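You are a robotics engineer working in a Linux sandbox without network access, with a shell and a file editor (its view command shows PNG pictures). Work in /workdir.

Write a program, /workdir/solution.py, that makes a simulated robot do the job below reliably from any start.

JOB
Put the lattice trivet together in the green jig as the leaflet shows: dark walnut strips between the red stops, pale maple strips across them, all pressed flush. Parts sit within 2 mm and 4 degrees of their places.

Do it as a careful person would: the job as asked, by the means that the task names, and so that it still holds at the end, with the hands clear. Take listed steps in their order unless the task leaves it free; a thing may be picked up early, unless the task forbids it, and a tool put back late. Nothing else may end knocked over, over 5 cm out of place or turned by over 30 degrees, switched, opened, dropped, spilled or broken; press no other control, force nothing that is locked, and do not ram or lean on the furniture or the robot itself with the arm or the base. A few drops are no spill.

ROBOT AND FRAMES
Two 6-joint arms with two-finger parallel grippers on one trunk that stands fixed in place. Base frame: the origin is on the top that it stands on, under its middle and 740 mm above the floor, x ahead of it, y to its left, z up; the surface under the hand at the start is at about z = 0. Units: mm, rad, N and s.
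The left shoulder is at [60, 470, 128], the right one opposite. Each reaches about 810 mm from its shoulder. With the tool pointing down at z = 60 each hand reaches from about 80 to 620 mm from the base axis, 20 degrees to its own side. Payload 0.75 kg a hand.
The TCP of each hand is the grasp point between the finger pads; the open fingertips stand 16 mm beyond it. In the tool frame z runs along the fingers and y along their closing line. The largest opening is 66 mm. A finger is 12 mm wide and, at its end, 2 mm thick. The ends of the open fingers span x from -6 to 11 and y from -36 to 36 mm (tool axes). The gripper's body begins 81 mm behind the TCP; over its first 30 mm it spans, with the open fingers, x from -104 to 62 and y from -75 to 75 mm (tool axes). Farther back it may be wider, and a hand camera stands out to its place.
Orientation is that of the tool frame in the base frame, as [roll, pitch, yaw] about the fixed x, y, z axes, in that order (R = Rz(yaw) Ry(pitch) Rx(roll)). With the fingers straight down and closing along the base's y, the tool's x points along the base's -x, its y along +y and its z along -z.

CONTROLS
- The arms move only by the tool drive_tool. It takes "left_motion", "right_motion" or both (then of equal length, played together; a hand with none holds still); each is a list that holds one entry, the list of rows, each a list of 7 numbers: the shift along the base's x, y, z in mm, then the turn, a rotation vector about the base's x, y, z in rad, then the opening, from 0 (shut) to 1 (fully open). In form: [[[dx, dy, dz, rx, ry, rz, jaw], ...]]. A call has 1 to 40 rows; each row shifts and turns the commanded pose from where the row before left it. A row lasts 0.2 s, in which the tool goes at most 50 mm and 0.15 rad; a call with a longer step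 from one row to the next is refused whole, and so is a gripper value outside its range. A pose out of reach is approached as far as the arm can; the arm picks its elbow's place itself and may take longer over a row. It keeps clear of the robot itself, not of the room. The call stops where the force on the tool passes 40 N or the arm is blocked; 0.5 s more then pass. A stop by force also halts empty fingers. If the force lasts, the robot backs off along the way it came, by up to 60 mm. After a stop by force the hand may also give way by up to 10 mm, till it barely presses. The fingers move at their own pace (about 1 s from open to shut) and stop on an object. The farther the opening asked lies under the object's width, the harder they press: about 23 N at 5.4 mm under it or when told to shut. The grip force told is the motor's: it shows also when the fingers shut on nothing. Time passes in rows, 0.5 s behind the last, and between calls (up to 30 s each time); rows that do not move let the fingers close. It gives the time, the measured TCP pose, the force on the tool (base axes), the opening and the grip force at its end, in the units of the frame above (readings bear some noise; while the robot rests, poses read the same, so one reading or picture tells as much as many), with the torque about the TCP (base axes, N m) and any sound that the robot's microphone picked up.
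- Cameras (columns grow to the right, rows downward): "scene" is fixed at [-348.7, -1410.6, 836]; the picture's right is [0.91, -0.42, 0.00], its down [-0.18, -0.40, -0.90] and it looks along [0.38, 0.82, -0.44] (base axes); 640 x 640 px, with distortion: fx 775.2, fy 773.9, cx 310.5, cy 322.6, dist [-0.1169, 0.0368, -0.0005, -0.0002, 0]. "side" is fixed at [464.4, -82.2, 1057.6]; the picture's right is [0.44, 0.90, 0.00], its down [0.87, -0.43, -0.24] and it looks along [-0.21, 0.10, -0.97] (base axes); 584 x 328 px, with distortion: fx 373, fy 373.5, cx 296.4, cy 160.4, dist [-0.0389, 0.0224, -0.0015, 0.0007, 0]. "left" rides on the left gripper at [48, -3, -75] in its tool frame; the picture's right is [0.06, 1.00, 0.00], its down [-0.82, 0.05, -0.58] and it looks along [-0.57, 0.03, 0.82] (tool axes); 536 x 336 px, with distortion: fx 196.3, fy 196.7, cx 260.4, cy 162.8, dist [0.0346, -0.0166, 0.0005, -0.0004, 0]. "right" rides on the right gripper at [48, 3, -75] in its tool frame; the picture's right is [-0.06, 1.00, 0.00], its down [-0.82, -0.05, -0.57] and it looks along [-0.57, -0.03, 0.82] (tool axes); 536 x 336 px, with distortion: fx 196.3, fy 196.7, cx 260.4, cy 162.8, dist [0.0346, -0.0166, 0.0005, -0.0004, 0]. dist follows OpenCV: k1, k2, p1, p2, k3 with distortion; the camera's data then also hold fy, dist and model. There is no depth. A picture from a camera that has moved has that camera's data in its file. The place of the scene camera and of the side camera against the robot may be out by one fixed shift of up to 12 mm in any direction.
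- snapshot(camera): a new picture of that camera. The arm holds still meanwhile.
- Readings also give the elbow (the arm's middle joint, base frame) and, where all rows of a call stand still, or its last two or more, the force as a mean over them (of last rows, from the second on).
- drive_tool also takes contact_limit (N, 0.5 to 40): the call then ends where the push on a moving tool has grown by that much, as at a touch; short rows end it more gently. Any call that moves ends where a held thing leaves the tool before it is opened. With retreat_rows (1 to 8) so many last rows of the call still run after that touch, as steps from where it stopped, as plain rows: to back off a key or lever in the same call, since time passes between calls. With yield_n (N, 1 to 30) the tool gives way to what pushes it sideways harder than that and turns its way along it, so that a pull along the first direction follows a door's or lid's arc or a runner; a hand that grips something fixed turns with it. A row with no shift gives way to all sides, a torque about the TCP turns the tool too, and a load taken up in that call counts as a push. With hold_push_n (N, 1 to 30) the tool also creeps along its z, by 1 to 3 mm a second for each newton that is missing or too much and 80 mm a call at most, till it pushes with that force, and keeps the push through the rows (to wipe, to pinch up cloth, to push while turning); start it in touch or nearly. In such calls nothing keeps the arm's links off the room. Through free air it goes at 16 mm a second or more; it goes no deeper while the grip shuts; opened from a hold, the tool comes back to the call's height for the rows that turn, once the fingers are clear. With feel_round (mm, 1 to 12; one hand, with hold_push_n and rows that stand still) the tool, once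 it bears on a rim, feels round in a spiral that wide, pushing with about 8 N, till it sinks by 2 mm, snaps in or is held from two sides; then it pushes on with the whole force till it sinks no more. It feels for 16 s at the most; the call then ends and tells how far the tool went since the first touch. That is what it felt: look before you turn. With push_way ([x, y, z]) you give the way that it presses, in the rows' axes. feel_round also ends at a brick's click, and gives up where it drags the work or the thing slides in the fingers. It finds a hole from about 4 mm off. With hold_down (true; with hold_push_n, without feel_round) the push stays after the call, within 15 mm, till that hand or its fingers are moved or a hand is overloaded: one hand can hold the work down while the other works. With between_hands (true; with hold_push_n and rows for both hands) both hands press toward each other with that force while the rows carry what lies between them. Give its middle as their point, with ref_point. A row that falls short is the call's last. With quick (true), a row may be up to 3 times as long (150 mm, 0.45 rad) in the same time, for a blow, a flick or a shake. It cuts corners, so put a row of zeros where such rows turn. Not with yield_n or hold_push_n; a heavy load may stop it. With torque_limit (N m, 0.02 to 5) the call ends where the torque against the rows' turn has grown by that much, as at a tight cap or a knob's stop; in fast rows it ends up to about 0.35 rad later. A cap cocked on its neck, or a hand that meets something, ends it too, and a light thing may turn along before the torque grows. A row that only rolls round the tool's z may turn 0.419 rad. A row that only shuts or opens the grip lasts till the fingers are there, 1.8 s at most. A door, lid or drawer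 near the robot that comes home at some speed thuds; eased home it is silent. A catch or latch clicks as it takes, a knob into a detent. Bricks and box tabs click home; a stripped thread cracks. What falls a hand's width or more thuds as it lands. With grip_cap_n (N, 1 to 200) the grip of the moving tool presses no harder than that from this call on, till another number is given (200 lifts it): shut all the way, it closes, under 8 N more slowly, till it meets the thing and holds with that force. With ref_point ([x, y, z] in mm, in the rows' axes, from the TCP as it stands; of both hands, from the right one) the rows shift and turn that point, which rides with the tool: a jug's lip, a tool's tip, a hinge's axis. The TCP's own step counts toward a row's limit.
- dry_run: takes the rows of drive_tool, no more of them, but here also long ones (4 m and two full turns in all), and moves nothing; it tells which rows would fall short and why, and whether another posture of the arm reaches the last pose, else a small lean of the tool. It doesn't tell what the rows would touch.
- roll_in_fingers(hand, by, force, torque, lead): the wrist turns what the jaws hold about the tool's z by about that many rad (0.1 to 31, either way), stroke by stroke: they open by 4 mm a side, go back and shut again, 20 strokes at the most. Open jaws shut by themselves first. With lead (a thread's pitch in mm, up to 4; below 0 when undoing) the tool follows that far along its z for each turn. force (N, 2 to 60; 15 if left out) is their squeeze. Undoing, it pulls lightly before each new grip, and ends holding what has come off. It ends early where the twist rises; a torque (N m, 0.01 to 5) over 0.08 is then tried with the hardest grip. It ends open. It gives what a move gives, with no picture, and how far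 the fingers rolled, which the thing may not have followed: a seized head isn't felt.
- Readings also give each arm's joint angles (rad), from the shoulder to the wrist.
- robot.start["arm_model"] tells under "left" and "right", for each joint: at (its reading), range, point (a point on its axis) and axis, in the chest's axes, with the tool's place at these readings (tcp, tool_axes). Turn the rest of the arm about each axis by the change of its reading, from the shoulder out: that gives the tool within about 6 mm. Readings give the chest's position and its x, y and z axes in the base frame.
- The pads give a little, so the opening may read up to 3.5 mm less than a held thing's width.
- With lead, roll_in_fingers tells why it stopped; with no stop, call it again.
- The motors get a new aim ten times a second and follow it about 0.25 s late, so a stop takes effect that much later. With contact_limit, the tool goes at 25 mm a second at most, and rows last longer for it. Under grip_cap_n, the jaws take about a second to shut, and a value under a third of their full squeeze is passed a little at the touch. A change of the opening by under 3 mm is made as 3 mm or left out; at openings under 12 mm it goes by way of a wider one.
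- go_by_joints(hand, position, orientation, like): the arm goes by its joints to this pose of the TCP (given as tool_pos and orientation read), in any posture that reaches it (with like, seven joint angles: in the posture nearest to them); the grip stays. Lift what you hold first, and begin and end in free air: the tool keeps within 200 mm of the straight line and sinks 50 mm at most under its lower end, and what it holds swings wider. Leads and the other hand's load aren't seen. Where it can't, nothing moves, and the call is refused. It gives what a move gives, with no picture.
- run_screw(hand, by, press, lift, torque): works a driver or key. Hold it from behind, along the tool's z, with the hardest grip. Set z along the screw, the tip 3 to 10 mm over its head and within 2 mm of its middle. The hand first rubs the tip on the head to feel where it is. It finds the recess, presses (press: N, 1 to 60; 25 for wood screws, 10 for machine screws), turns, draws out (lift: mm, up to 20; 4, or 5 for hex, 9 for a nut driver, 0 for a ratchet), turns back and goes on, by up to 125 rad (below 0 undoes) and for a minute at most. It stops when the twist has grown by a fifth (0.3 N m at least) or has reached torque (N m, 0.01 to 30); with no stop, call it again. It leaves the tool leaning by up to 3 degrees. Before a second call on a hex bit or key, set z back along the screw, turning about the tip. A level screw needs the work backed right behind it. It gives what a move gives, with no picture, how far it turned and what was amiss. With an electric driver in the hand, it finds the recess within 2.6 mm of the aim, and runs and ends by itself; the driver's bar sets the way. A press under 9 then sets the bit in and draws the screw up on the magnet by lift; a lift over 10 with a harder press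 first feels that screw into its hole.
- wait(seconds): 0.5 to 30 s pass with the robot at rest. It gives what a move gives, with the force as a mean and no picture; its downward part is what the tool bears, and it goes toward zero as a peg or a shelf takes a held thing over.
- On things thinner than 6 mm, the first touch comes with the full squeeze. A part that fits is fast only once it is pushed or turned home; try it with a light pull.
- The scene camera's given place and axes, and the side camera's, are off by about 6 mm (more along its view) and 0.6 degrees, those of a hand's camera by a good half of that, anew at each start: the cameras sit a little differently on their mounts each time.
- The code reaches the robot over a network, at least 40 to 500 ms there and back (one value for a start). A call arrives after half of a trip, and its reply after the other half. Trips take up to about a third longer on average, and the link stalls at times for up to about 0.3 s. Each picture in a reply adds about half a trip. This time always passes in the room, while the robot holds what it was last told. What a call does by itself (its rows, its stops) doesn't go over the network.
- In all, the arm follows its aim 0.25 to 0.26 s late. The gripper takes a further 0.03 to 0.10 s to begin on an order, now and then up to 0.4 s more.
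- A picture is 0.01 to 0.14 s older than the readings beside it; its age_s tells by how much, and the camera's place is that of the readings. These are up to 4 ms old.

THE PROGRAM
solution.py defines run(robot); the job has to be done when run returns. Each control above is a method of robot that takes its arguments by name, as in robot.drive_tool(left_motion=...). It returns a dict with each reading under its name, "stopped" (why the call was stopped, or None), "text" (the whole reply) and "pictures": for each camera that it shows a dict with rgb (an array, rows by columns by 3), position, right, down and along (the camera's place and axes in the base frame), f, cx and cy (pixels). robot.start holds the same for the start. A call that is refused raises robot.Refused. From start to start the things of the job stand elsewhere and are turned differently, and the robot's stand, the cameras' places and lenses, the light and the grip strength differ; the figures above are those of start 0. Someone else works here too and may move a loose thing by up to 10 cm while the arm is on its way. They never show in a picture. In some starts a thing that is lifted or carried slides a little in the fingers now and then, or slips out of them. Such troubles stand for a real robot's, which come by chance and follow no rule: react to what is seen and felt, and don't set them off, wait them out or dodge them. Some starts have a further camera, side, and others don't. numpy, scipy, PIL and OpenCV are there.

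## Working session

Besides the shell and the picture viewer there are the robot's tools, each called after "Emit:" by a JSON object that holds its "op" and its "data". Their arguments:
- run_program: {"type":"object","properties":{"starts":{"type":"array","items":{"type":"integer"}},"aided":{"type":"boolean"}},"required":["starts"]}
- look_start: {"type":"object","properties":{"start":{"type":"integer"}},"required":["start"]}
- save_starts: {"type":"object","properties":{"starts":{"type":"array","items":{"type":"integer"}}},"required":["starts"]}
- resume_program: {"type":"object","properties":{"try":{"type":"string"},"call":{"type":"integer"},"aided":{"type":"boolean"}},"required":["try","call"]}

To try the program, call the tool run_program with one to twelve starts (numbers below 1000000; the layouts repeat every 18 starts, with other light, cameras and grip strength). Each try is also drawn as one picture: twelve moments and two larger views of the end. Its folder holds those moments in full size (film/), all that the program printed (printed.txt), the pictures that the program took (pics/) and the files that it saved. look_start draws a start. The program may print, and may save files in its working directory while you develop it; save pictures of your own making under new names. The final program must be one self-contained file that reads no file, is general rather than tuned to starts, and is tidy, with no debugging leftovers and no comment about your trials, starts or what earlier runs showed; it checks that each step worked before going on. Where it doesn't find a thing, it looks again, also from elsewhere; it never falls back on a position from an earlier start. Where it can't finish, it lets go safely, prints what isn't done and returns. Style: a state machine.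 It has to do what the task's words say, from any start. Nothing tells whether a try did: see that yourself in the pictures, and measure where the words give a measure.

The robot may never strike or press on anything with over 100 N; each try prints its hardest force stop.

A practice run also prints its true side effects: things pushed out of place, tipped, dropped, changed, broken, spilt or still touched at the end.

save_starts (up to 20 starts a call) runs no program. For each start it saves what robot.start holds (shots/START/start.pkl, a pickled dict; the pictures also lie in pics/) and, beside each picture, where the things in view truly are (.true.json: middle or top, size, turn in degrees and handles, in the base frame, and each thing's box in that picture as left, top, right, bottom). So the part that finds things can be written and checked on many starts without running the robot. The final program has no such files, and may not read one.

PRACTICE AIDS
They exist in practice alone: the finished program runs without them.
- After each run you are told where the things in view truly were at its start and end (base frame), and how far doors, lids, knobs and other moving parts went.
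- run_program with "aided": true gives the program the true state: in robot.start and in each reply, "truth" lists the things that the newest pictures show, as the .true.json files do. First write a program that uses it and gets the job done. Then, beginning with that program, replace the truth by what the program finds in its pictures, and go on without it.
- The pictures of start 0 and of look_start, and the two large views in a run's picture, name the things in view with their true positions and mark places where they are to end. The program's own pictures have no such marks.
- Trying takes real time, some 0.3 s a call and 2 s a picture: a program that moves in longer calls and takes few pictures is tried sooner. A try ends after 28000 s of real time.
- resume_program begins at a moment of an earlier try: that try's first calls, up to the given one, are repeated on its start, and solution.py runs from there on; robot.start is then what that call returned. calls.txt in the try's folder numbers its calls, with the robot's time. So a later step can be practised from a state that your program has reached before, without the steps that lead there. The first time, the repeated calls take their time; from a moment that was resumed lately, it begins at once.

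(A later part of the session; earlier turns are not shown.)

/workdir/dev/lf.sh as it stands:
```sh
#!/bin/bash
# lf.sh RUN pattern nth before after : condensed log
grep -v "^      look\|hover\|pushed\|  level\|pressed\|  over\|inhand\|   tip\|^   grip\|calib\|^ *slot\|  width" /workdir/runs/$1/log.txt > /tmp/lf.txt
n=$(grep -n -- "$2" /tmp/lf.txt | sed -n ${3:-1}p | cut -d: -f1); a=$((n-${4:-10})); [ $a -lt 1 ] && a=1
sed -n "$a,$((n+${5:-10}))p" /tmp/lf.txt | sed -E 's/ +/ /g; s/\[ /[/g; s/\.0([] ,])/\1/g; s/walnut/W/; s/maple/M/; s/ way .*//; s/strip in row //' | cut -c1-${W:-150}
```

Emit:
{"op": "resume_program", "data": {"try": "028_start209", "call": 277, "aided": true}}

```text
start 209: the program ran to its end; ended at 536 s after 4 calls; force stops 0; side effects: none; picture: runs/030_start209/film.png
truly, at the start (base frame, mm): long walnut strip middle [298.0, 96.0, 9.0], turned -173.0 degrees; long walnut strip middle [286.0, 191.0, 9.0], turned 178.0 degrees; long walnut strip middle [363.0, 234.0, 9.0], turned 177.0 degrees; short walnut strip middle [296.0, 146.0, 9.0], turned 4.0 degrees; short walnut strip middle [391.0, 315.0, 9.0], turned 17.0 degrees; long maple strip middle [321.0, -236.0, 9.0], turned 0.0 degrees; long maple strip middle [212.0, -336.0, 9.0], turned 1.0 degrees; long maple strip middle [268.0, -405.0, 9.0], turned -17.0 degrees; short maple strip middle [228.0, -277.0, 9.0], turned 5.0 degrees; short maple strip middle [408.0, -511.0, 9.0], turned 152.0 degrees; leaflet middle [567.0, -61.0, 133.0], turned -89.0 degrees; buffing cloth middle [340.0, 465.0, 21.0], its own corners [[351.0, 462.0, 1.0], [363.0, 539.0, 1.0], [266.0, 479.0, 1.0], [305.0, 345.0, 10.0]], 19% lying open
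truly, at the end (base frame, mm): long walnut strip middle [148.0, 46.0, 9.0], turned 90.0 degrees; long walnut strip middle [279.0, -70.0, 21.0], turned 90.0 degrees; long walnut strip middle [321.0, -70.0, 23.0], turned 90.0 degrees; short walnut strip middle [296.0, 144.0, 9.0], turned 5.0 degrees; short walnut strip middle [391.0, 315.0, 9.0], turned 17.0 degrees; long maple strip middle [321.0, -236.0, 9.0], turned 0.0 degrees; long maple strip middle [212.0, -336.0, 9.0], turned 1.0 degrees; long maple strip middle [268.0, -405.0, 9.0], turned -17.0 degrees; short maple strip middle [228.0, -277.0, 9.0], turned 5.0 degrees; short maple strip middle [408.0, -511.0, 9.0], turned 152.0 degrees; tread board middle [196.0, -786.0, 9.0], turned 0.0 degrees; buffing cloth middle [340.0, 465.0, 21.0], its own corners [[351.0, 462.0, 1.0], [363.0, 539.0, 1.0], [266.0, 479.0, 1.0], [305.0, 345.0, 10.0]], 19% lying open
dry None | left hand would fall short: row 1, 2, 3, 4, 5, 6, 7, 8, 9, 10 (row 1: the arm would meet the robot's body; short by 4.0 mm and 0.0 rad; no clear posture reaches the last pose from here; it does with the tool turned by [0.0, 0.262, 0.0] rad about the base axes)
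toward None | time: 534.0 left_tool_pos: [130.9, 145.3, 22.9] left_orientation: [2.182, -0.03, 1.608] left hand out of reach, approached as far as the arm can: row 1 (row 1: the arm would meet the robot's body; short by 4.0 mm and 0.0 rad) left joints allow a turn about the tool's z of: [0.0, -2.094]
['chest axes', 'chest position', 'left hand out of reach, approached as far as the arm can', "left joints allow a turn about the tool's z of", 'left_elbow', 'left_finger_force', 'left_ft_force', 'left_ft_torque', 'left_joint angles', 'left_orientation', 'left_tool_pos', 'left_width', 'pictures', 'right_elbow', 'right_finger_force', 'right_ft_force', 'right_ft_torque', 'right_joint angles', 'right_orientation', 'right_tool_pos', 'right_width', 'stopped', 'text', 'time', 'truth']
dry up None | every row is in reach
up None | time: 536.0 left_tool_pos: [130.3, 145.7, 80.8] left_orientation: [2.18, -0.037, 1.606] left joints allow a turn about the tool's z of: [3.665, -2.269]
```

```bash
cd /workdir; W=128 dev/lf.sh 028_start207 "TESTDROP" 6 0 110 | grep -v "^== \|check \|RECOVER"
```

```text
 TESTDROP 26/29 roll 0
CARRY: test drop
 spot M 124 [317.3 16.7 27.9] 0.7 sup 0.86 108 roll 0 like 0.95 [1, 1] truth 124 [312, 15, 33] -180 tilt 44 [22, 44]
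 move left 11.9 None [317.3 16.7 27.9] 0.7 [325.7 93.5 9. ] 0.6 [-49. 0. 13.5] roll 0
 grip M 124 [316.1 16.3 33.8] 0.7 sup 0.87 108 roll 0 like 0.92 [1, 1] truth 124 [312, 15, 33] -180 tilt 44 [22, 44]
 grip M 124 [314.2 16.1 38.8] 1 sup 0.82 108 roll 0 like 0.82 [1, 1] truth 124 [312, 15, 33] -180 tilt 44 [22, 44]
The strip no longer lies as it did.
 spot M 124 [317.5 13.9 24.2] 1 sup 1 108 roll 0 like 0.91 [1, 1] truth 124 [312, 15, 33] -180 tilt 44 [22, 44]
 move left 17.9 None [317.5 13.9 24.2] 1 [325.7 93.5 9. ] 0.6 [-49. 0. 13.5] roll 0
 grip M 124 [317.6 15.6 31. ] 0.7 sup 0.85 108 roll 0 like 0.87 [1, 1] truth 124 [312, 15, 33] -180 tilt 44 [22, 44]
 grip M 124 [314.1 15.4 36.3] 1.1 sup 0.83 108 roll 0 like 0.85 [0, 1] truth 124 [312, 15, 33] -180 tilt 44 [22, 44]
The strip no longer lies as it did.
 spot M 124 [315.6 13.8 37.9] 0.9 sup 0.76 122 roll -1 like 0.95 [1, 1] truth 124 [312, 15, 33] -180 tilt 44 [22, 44]
 spot M 124 [316.8 15.2 25.3] 1.6 sup 1 108 roll 0 like 0.9 [1, 1] truth 124 [312, 15, 33] -180 tilt 44 [22, 44]
 move left 23.9 None [316.8 15.2 25.3] 1.6 [325.7 93.5 9. ] 0.6 [-49. 0. 13.5] roll 0
 grip M 124 [312.8 15.5 33.4] 0.6 sup 0.84 108 roll 0 like 0.92 [1, 1] truth 124 [312, 15, 33] -180 tilt 44 [22, 44]
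 grip M 124 [307.7 15.2 40.2] 1.1 sup 0.78 108 roll 0 like 0.83 [1, 1] truth 124 [312, 15, 33] -180 tilt 44 [22, 44]
The fingers did not close on the strip as they should.
 spot M 124 [317.4 14. 33.8] 0.4 sup 0.75 122 roll -1 like 0.96 [1, 1] truth 124 [312, 15, 33] 180 tilt 45 [22, 44]
 spot M 124 [321.7 35.3 44.5] 2.2 sup 1 108 roll 0 like 0.89 [1, 1] truth 124 [312, 15, 33] 180 tilt 45 [22, 44]
 move left 1.4 short M +2 [321.7 35.3 44.5] 2.2 [326.6 12.5 21. ] 0.6 [-20.9 0. 13.8] roll 0
 grip M 124 [325.9 38.5 42.1] 1.2 sup 0.69 108 roll 0 like 0 [1, 0] truth 124 [312, 15, 33] 180 tilt 45 [22, 44]
 grip M 124 [330.5 39.4 43.6] 0.8 sup 0.65 108 roll 0 like 0 [1, 0] truth 124 [312, 15, 33] 180 tilt 45 [22, 44]
The fingers did not close on the strip as they should.
 spot M 124 [316.8 16.9 35.3] 0.2 sup 0.92 108 roll 0 like 0.91 [1, 1] truth 124 [312, 15, 33] 180 tilt 45 [22, 44]
 move left 1.5 short M +2 [316.8 16.9 35.3] 0.2 [326.6 12.5 21. ] 0.6 [-20.9 0. 13.8] roll 0
 grip M 124 [309.2 15.9 42.9] 0.8 sup 0.85 108 roll 0 like 0.85 [1, 1] truth 124 [312, 15, 33] 180 tilt 45 [22, 44]
 grip M 124 [310.5 15.9 43.8] 0.9 sup 0.77 108 roll 0 like 0.9 [1, 1] truth 124 [312, 15, 33] 180 tilt 45 [22, 44]
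The fingers did not close on the strip as they should.
 spot M 124 [317.1 13.8 34.7] 0.5 sup 0.76 122 roll -1 like 0.94 [1, 1] truth 124 [312, 15, 33] 180 tilt 47 [22, 44]
 spot M 124 [317.8 16.6 28.6] 0.7 sup 0.86 108 roll 0 like 0.92 [1, 1] truth 124 [312, 15, 33] 180 tilt 47 [22, 44]
 move left 25 short M +2 [317.8 16.6 28.6] -179.3 [326.6 12.5 21. ] 0.6 [-18. 0. 13.5] roll 0
 grip M 124 [319.1 16.7 35. ] -179.4 sup 0.74 108 roll 0 like 0.9 [1, 1] truth 124 [312, 15, 33] 180 tilt 47 [22, 44]
 grip M 124 [318. 16.4 35.9] -179.4 sup 0.68 108 roll 0 like 0.78 [1, 1] truth 124 [312, 15, 33] 180 tilt 47 [22, 44]
GRIP: stopped in row 2 (left hand): the held thing left the tool; the commanded pose is now the measured one
 spot M 124 [316.9 15.6 30.5] 1.1 sup 0.86 108 roll 0 like 0.94 [1, 1] truth 124 [312, 15, 33] 180 tilt 52 [22, 44]
 move left 28.6 short M +2 [316.9 15.6 30.5] 1.1 [326.6 12.5 21. ] 0.6 [-20.9 0. 13.8] roll 0
 grip M 124 [311.3 16.1 36.5] 0.7 sup 0.71 108 roll 0 like 0.91 [1, 1] truth 124 [312, 15, 33] 180 tilt 52 [22, 44]
 grip M 124 [310.5 16. 41.1] 1.1 sup 0.7 108 roll 0 like 0 [1, 1] truth 124 [312, 15, 33] 180 tilt 52 [22, 44]
The fingers did not close on the strip as they should.
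 spot M 124 [317.7 12.3 26. ] 0.8 sup 0.78 104 roll 0 like 0.33 [1, 1] truth 124 [312, 15, 33] 179 tilt 54 [22, 44]
 spot M 124 [316.6 6.6 36.6] 1.4 sup 1 122 roll -1 like 0.99 [1, 1] truth 124 [312, 15, 33] 179 tilt 54 [22, 44]
 dry: left hand would fall short: row 30 (row 30: joint 5 at its end (1 is at the shoulder); short by 5 mm and 0 rad; another po
 move left 13.4 None [316.6 6.6 36.6] 1.4 [244.9 167.6 11.3] -89.4 [-49. 0. 15.5] roll -1
 grip M 124 [318. 12.8 32.6] -0.1 sup 1 122 roll -1 like 0.99 [1, 1] truth 124 [312, 15, 33] 179 tilt 54 [22, 44]
 grip M 124 [317.2 13.1 33.4] 0 sup 1 122 roll -1 like 0.98 [1, 1] truth 124 [312, 15, 33] 179 tilt 54 [22, 44]
A fallen strip has been tipped over.
Not done: the long M +0.
Not done: the long M -1.
Not done: the long M +1.
Not done: the short M -2.
Not done: the short M +2.
```

```bash
cd /workdir; for r in 028_start207 028_start214 028_start205 028_start212 024_start32; do grep -B4 "fingers did not close" runs/$r/log.txt | grep "width\|truth" | sed -E 's/ +/ /g; s/\[ /[/g; s/\.0([] ,])/\1/g; s/walnut/W/; s/maple/M/' | cut -c1-125 | paste - - | cut -c1-150; done
```

```text
 grip M 208 [262.3 -398. 7. ] -3.6 sup 1 176 roll 0 like 0.86 [1, 1] truth 208 [256, -398, 9] -4 tilt 0 [0, 18]	 width 0 [3. 1.4 -13.1 0.2 -0.7 -0.2]
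 grip M 124 [307.7 15.2 40.2] 1.1 sup 0.78 108 roll 0 like 0.83 [1, 1] truth 124 [312, 15, 33] -180 tilt 44 [22, 44]	 width 0 [0.3 -0.3 1.8 -0.2 -0.3 
 grip M 124 [330.5 39.4 43.6] 0.8 sup 0.65 108 roll 0 like 0 [1, 0] truth 124 [312, 15, 33] 180 tilt 45 [22, 44]	 width 0 [-1.2 -0.1 1.1 0.1 -0. 0.2]
 grip M 124 [310.5 15.9 43.8] 0.9 sup 0.77 108 roll 0 like 0.9 [1, 1] truth 124 [312, 15, 33] 180 tilt 45 [22, 44]	 width 0 [0.6 0.7 -0.9 0.3 -0.1 0.2
 grip M 124 [310.5 16. 41.1] 1.1 sup 0.7 108 roll 0 like 0 [1, 1] truth 124 [312, 15, 33] 180 tilt 52 [22, 44]	 width 0 [-3.7 2.5 -3.6 0.7 0.4 0.3]
 grip M 208 [364.7 -128.4 35. ] -0.6 sup 0.75 164 roll -1 like 0.92 [0, 1] truth 208 [371, -124, 26] 0 tilt 43 [14, 37]	 width 0 [-0.3 -1. -1.4 -0.4 0
 grip M 208 [362.8 -125.6 35.5] -0.9 sup 0.71 111 roll 0 like 0.7 [0, 0] truth 208 [372, -124, 26] 0 tilt 43 [14, 37]	 width 0 [-0.3 1.6 -4.1 0.3 0.3 
 grip M 208 [366.1 -125.9 31.5] -0.7 sup 0.77 176 roll 0 like 0.7 [1, 0] truth 208 [372, -123, 26] 0 tilt 43 [14, 37]	 width 0 [-0.6 1.2 -6.1 -0.3 0.6
 grip M 208 [368.1 -7.3 37.2] 0.3 sup 0.67 176 roll 0 like 0.82 [0, 0] truth 208 [369, -10, 33] 0 tilt 43 [22, 44]	 width 0 [1.4 -0.5 1. 0. -0.3 0.3]
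 grip W 208 [356.4 227.3 20.5] -28.9 sup 0.82 122 roll 1 like 0.92 [0, 1] truth 208 [356, 232, 7] -27 tilt 90 [0, 14]	 width 0 [-1.3 -0.4 1. 0.1 -0.2 
 grip M 208 [305.4 -73.2 31.1] -0.9 sup 0.74 176 roll 0 like 0.73 [1, 0] truth 208 [321, -74, 26] 0 tilt 43 [14, 37]	 width 10 [-0.4 1.9 -4. 0.2 0.3 0
 grip M 208 [318.6 -74.5 29.6] -0.8 sup 0.81 176 roll 0 like 0.77 [1, 0] truth 208 [322, -75, 26] 0 tilt 50 [15, 37]	 width 0 [2.7 -3.2 -4.3 -0.7 0. -
```

```bash
cd /workdir; W=128 dev/lf.sh 028_start214 "TESTDROP" 4 0 150 | grep -v "^== \|check \|RECOVER" | head -64
```

```text
 TESTDROP 29/28 roll 0
CARRY: test drop
 spot M 208 [372.5 -126.2 27.9] -0.7 sup 0.88 176 roll 0 like 0.88 [1, 1] truth 208 [371, -124, 26] 0 tilt 44 [14, 37]
 move right 1.1 long M +0 [372.5 -126.2 27.9] -0.7 [371.6 -124.8 21. ] -0.7 [-60. 0. 13.5] roll 0
 grip M 208 [369.7 -126.1 32.9] -0.7 sup 0.84 176 roll 0 like 0.87 [1, 0] truth 208 [371, -124, 26] 0 tilt 44 [14, 37]
The strip no longer lies as it did.
 spot M 208 [372.6 -125.8 25.6] -0.8 sup 0.75 188 roll 0 like 0.83 [1, 1] truth 208 [371, -124, 26] 0 tilt 44 [14, 37]
 spot M 208 [372.3 -126.1 23.5] -0.7 sup 0.85 176 roll 0 like 0.77 [1, 1] truth 208 [371, -124, 26] 0 tilt 44 [14, 37]
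 spot M 208 [370.5 -126.1 25.2] -0.6 sup 0.73 188 roll 0 like 0.79 [1, 1] truth 208 [371, -124, 26] 0 tilt 44 [14, 37]
 spot M 208 [371.6 -125.8 24.2] -0.7 sup 0.9 109 roll 0 like 0.78 [1, 1] truth 208 [371, -124, 26] 0 tilt 44 [14, 37]
 spot M 208 [371.6 -125.3 19.5] -0.8 sup 1 69 roll 0 like 0.89 [1, 1] truth 208 [371, -124, 26] 0 tilt 44 [14, 37]
The long M +0 is not in its place.
 spot M 208 [372.9 -125.6 28.5] -0.6 sup 0.88 176 roll 0 like 0.9 [1, 1] truth 208 [371, -124, 26] 0 tilt 43 [14, 37]
 move right 7.1 long M +0 [372.9 -125.6 28.5] -0.6 [371.6 -124.8 21. ] -0.7 [-60. 0. 13.5] roll 0
 grip M 208 [370.5 -125.9 31.8] -0.8 sup 0.86 176 roll 0 like 0.89 [1, 0] truth 208 [371, -124, 26] 0 tilt 43 [14, 37]
 grip M 208 [371.5 -125.7 33.4] -0.4 sup 0.79 176 roll 0 like 0.72 [1, 0] truth 208 [371, -124, 26] 0 tilt 43 [14, 37]
The strip no longer lies as it did.
 spot M 208 [373. -125.7 27.2] -0.7 sup 0.89 176 roll 0 like 0.86 [1, 1] truth 208 [371, -124, 26] 0 tilt 43 [14, 37]
 move right 7.1 long M +0 [373. -125.7 27.2] 179.3 [371.6 -124.8 21. ] 179.3 [-60. 0. 13.5] roll 0
 grip M 208 [373.6 -125.4 28.5] 179.2 sup 0.76 176 roll 0 like 0.9 [1, 0] truth 208 [371, -124, 26] 0 tilt 43 [14, 37]
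 grip M 208 [372.6 -126.3 29.1] 179.3 sup 0.74 176 roll 0 like 0.77 [1, 0] truth 208 [371, -124, 26] 0 tilt 43 [14, 37]
 grip M 208 [372.3 -126.3 29.5] 179.3 sup 0.74 176 roll 0 like 0.73 [1, 0] truth 208 [371, -124, 26] 0 tilt 43 [14, 37]
GRIP: stopped in row 1 (right hand): the held thing left the tool; the commanded pose is now the measured one
 spot M 208 [371.2 -126. 23.7] -0.7 sup 0.74 176 roll 0 like 0.74 [1, 1] truth 208 [371, -124, 26] 0 tilt 43 [14, 37]
 spot M 208 [371.1 -128.8 21.8] -0.7 sup 0.82 178 roll -1 like 0.82 [1, 1] truth 208 [371, -124, 26] 0 tilt 43 [14, 37]
 spot M 208 [371.6 -125.6 24.3] -0.7 sup 0.9 109 roll 0 like 0.76 [1, 1] truth 208 [371, -124, 26] 0 tilt 43 [14, 37]
 spot M 208 [371.6 -125.3 19.5] -0.8 sup 1 68 roll 0 like 0.84 [1, 1] truth 208 [371, -124, 26] 0 tilt 43 [14, 37]
The long M +0 is not in its place.
 spot M 208 [372.1 -128.3 19.4] -0.7 sup 0.86 152 roll -1 like 0.94 [1, 1] truth 208 [371, -124, 26] 0 tilt 43 [14, 37]
 move right 12.6 None [372.1 -128.3 19.4] -0.7 [249.5 -288.3 11.3] -0.7 [-18. 0. 15.5] roll -1
 grip M 208 [365.8 -128.5 33.2] -0.6 sup 0.78 175 roll -1 like 0.88 [0, 1] truth 208 [371, -124, 26] 0 tilt 43 [14, 37]
 grip M 208 [364.7 -128.4 35. ] -0.6 sup 0.75 164 roll -1 like 0.92 [0, 1] truth 208 [371, -124, 26] 0 tilt 43 [14, 37]
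The fingers did not close on the strip as they should.
 spot M 208 [372.9 -126.2 28.2] -0.6 sup 0.87 176 roll 0 like 0.82 [1, 1] truth 208 [371, -124, 26] 0 tilt 43 [14, 37]
 spot M 208 [370.8 -126.2 25.3] -0.6 sup 0.86 176 roll 0 like 0.86 [1, 1] truth 208 [371, -124, 26] 0 tilt 43 [14, 37]
 spot M 208 [371.5 -125.8 23.5] -0.6 sup 0.93 109 roll 0 like 0.8 [1, 1] truth 208 [371, -124, 26] 0 tilt 43 [14, 37]
 move right 3.5 long M +0 [371.5 -125.8 23.5] -0.6 [371.6 -124.8 21. ] -0.7 [-65.8 0. 13.5] roll 0
 grip M 208 [367.3 -126. 28.5] -0.7 sup 0.83 176 roll 0 like 0.72 [1, 0] truth 208 [371, -124, 26] 0 tilt 43 [14, 37]
 grip M 208 [364.1 -125.8 31.3] -0.5 sup 0.75 176 roll 0 like 0.73 [1, 0] truth 208 [371, -124, 26] 0 tilt 43 [14, 37]
 grip M 208 [363.8 -125.9 30. ] -0.4 sup 0.74 176 roll 0 like 0.59 [1, 0] truth 208 [371, -124, 26] 0 tilt 43 [14, 37]
GRIP: something is in the way
 spot M 208 [372.8 -128.6 25.1] -0.7 sup 0.79 190 roll -1 like 0.91 [1, 1] truth 208 [372, -124, 26] 0 tilt 43 [14, 37]
 spot M 208 [370.2 -128.5 21.1] -0.8 sup 0.8 184 roll -1 like 0.63 [1, 1] truth 208 [372, -124, 26] 0 tilt 43 [14, 37]
 spot M 208 [371.4 -125.9 24.1] -0.8 sup 0.74 179 roll 0 like 0.73 [1, 1] truth 208 [372, -124, 26] 0 tilt 43 [14, 37]
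 spot M 208 [371.6 -125.7 24.4] -0.8 sup 0.9 109 roll 0 like 0.79 [1, 1] truth 208 [372, -124, 26] 0 tilt 43 [14, 37]
 spot M 208 [371.6 -125.2 19.7] -0.8 sup 1 68 roll 0 like 0.88 [1, 1] truth 208 [372, -124, 26] 0 tilt 43 [14, 37]
 move right 11.9 None [371.6 -125.2 19.7] -0.8 [369.5 -289.8 9. ] -0.7 [24. 0. 13.5] roll 0
 grip M 208 [369.3 -125.8 27.2] -0.8 sup 0.8 131 roll 0 like 0.77 [0, 1] truth 208 [372, -124, 26] 0 tilt 43 [14, 37]
 grip M 208 [365.5 -125.7 33. ] -0.8 sup 0.73 111 roll 0 like 0.72 [0, 1] truth 208 [372, -124, 26] 0 tilt 43 [14, 37]
 grip M 208 [362.8 -125.6 35.5] -0.9 sup 0.71 111 roll 0 like 0.7 [0, 0] truth 208 [372, -124, 26] 0 tilt 43 [14, 37]
The fingers did not close on the strip as they should.
 spot M 208 [373.2 -125.7 28.2] -0.7 sup 0.9 176 roll 0 like 0.86 [1, 1] truth 208 [372, -123, 26] 0 tilt 43 [14, 37]
 move right 12.9 None [373.2 -125.7 28.2] -0.7 [369.5 -289.8 9. ] -0.7 [-94.9 0. 13.8] roll 0
 grip M 208 [367.8 -125.5 32.9] -0.8 sup 0.86 176 roll 0 like 0.75 [0, 0] truth 208 [372, -123, 26] 0 tilt 43 [14, 37]
 grip M 208 [366.1 -125.9 31.5] -0.7 sup 0.77 176 roll 0 like 0.7 [1, 0] truth 208 [372, -123, 26] 0 tilt 43 [14, 37]
The fingers did not close on the strip as they should.
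 spot M 208 [372.4 -126.7 25.7] -0.9 sup 0.76 190 roll -1 like 0.32 [1, 1] truth 208 [371, -122, 26] 0 tilt 31 [15, 38]
 spot M 208 [370.6 -124.7 25.3] -0.8 sup 0.74 176 roll 0 like 0.91 [1, 1] truth 208 [371, -122, 26] 0 tilt 31 [15, 38]
 spot M 208 [371.6 -124.3 24.6] -0.7 sup 0.94 110 roll 0 like 0.93 [1, 1] truth 208 [371, -122, 26] 0 tilt 31 [15, 38]
 move right 9.5 long M +0 [371.6 -124.3 24.6] -0.7 [371.6 -124.8 21. ] -0.7 [-65.8 0. 13.5] roll 0
 grip M 208 [366.7 -125.2 27.8] -1 sup 0.83 176 roll 0 like 0.89 [1, 0] truth 208 [371, -122, 26] 0 tilt 31 [15, 38]
 grip M 208 [367.2 -125.1 28.4] -0.7 sup 0.85 176 roll 0 like 0.85 [1, 0] truth 208 [371, -122, 26] 0 tilt 31 [15, 38]
 held M 208 [372.5 -129.5 69.9] -1.9 sup 0.98 162 roll 0 like 0 [1, 1] truth 208 [372, -125, 71] -1 tilt 3 [57, 84]
 move right 8.9 None [372.5 -129.5 69.9] -1.9 [369.5 -289.8 9. ] -0.7 [-69.8 0.4 13.7] roll 0
```

```bash
cd /workdir; ls; ls dev; wc -l dev/p?.py dev/dbg.py; cat dev/build.sh; cat dev/p1.py
```

```text
__pycache__
dev
pics
runs
shots
solution.py
start0
tmp
an1.py
build.sh
cal0.py
cal1.py
cases.pkl
crop.py
dbg.py
ed.py
fallen_cases.pkl
fing.pkl
fing.py
jigobs.pkl
kin.py
lf.sh
lg.sh
old
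old21
p1.py
p2.py
p3.py
p4.py
p5.py
probe1.py
probe2.py
probe3.py
sh.py
t1.py
t10.py
t11.py
t12.py
t13.py
t2.py
t20.py
t21.py
t22.py
t23.py
t24.py
t25.py
t26.py
t27.py
t28.py
t29.py
t3.py
t30.py
t31.py
t32.py
t33.py
t34.py
t35.py
t36.py
t37.py
t38.py
t39.py
t4.py
t40.py
t41.py
t42.py
t43.py
t5.py
t6.py
t7.py
t8.py
t9.py
tips.sh
tr.py
unused.py
util.py
zoom.py
   96 dev/p1.py
  616 dev/p2.py
  230 dev/p3.py
  177 dev/p4.py
  695 dev/p5.py
  102 dev/dbg.py
 1916 total
#!/bin/bash
cd /workdir/dev
if [ "$1" = final ]; then cat p1.py p2.py p3.py p4.py p5.py | grep -v '#DBG' > ../solution.py
else cat p1.py p2.py p3.py p4.py p5.py dbg.py > ../solution.py; fi
python -m py_compile ../solution.py && wc -l ../solution.py
"""Assembles the lattice trivet in its jig.

The arms are soft and their readings are off, so every fine move is closed over
the hand cameras: edge models of the jig, the strips and the fingertips are
fitted to the pictures.  A state machine (class Job) takes each strip through
finding, gripping, carrying, seating, pressing and checking.

Units are mm, rad and N.  Poses are 4 x 4 matrices; a small change of a pose is
a shift and a rotation vector about the pose's own origin, in world axes.
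"""
import itertools
from contextlib import suppress
from dataclasses import dataclass, replace
from enum import Enum, auto

import cv2
import numpy as np
from scipy.spatial import ConvexHull
from scipy.spatial.transform import Rotation

DEG, QUARTER = np.pi / 180, np.pi / 2

# The kit.  A strip's frame lies in its middle: x along it, z up as it is built in.
PITCH = 42.0
LONG, SHORT = 208.0, 124.0
WIDTH, HEIGHT = 14.0, 18.0
NOTCH, CHAMFER = 14.4, 1.5
# The jig's frame lies in the middle of its plate's top, y along the walnut strips.
PLATE_HALF, PLATE_TOP = 124.0, 12.0
BLOCK_HALF, BLOCK_TOP = 13.7, 3.7

# The gripper: opening and the middle of the fingers' ends in the tool frame.
FULL_OPENING = 66.0
TIP = np.array([3.0, 0.0, 16.5])


# ---------------------------------------------------------------- poses

def rotation(vector):
    return cv2.Rodrigues(np.asarray(vector, float))[0]


def frame(position=(0, 0, 0), axes=np.eye(3)):
    pose = np.eye(4)
    pose[:3, :3], pose[:3, 3] = axes, position
    return pose


def level(x, y, z, yaw):
    return frame((x, y, z), rotation((0, 0, yaw)))


def rolled(pose, angle):
    return pose @ frame(axes=rotation((angle, 0, 0)))


def raised(pose, height):
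    return frame((0, 0, height)) @ pose


def inverse(pose):
    return frame(-pose[:3, :3].T @ pose[:3, 3], pose[:3, :3].T)


def moved(pose, change):
    return frame(pose[:3, 3] + change[:3], rotation(change[3:]) @ pose[:3, :3])


def gap(goal, pose):
    """The change that takes pose to goal."""
    turn = Rotation.from_matrix(goal[:3, :3] @ pose[:3, :3].T).as_rotvec()
    return np.r_[goal[:3, 3] - pose[:3, 3], turn]


def apply(pose, points):
    return np.asarray(points, float) @ pose[:3, :3].T + pose[:3, 3]


def heading(pose):
    return np.arctan2(pose[1, 0], pose[0, 0])


def wrap(angle, period=2 * np.pi):
    return (angle + period / 2) % period - period / 2


def spread(pose, shift, turn, pivot=None):
    """Covariance of a pose from deviations in mm and degrees along its own axes."""
    axes = np.kron(np.eye(2), pose[:3, :3])
    if pivot is not None:
        axes[:3, 3:] = np.cross(pose[:3, :3].T, pose[:3, 3] - pivot).T
    sigma = np.r_[np.broadcast_to(shift, 3), np.broadcast_to(turn, 3) * DEG]
    return axes @ np.diag(sigma ** 2) @ axes.T


HALF_TURN = level(0, 0, 0, np.pi)
```

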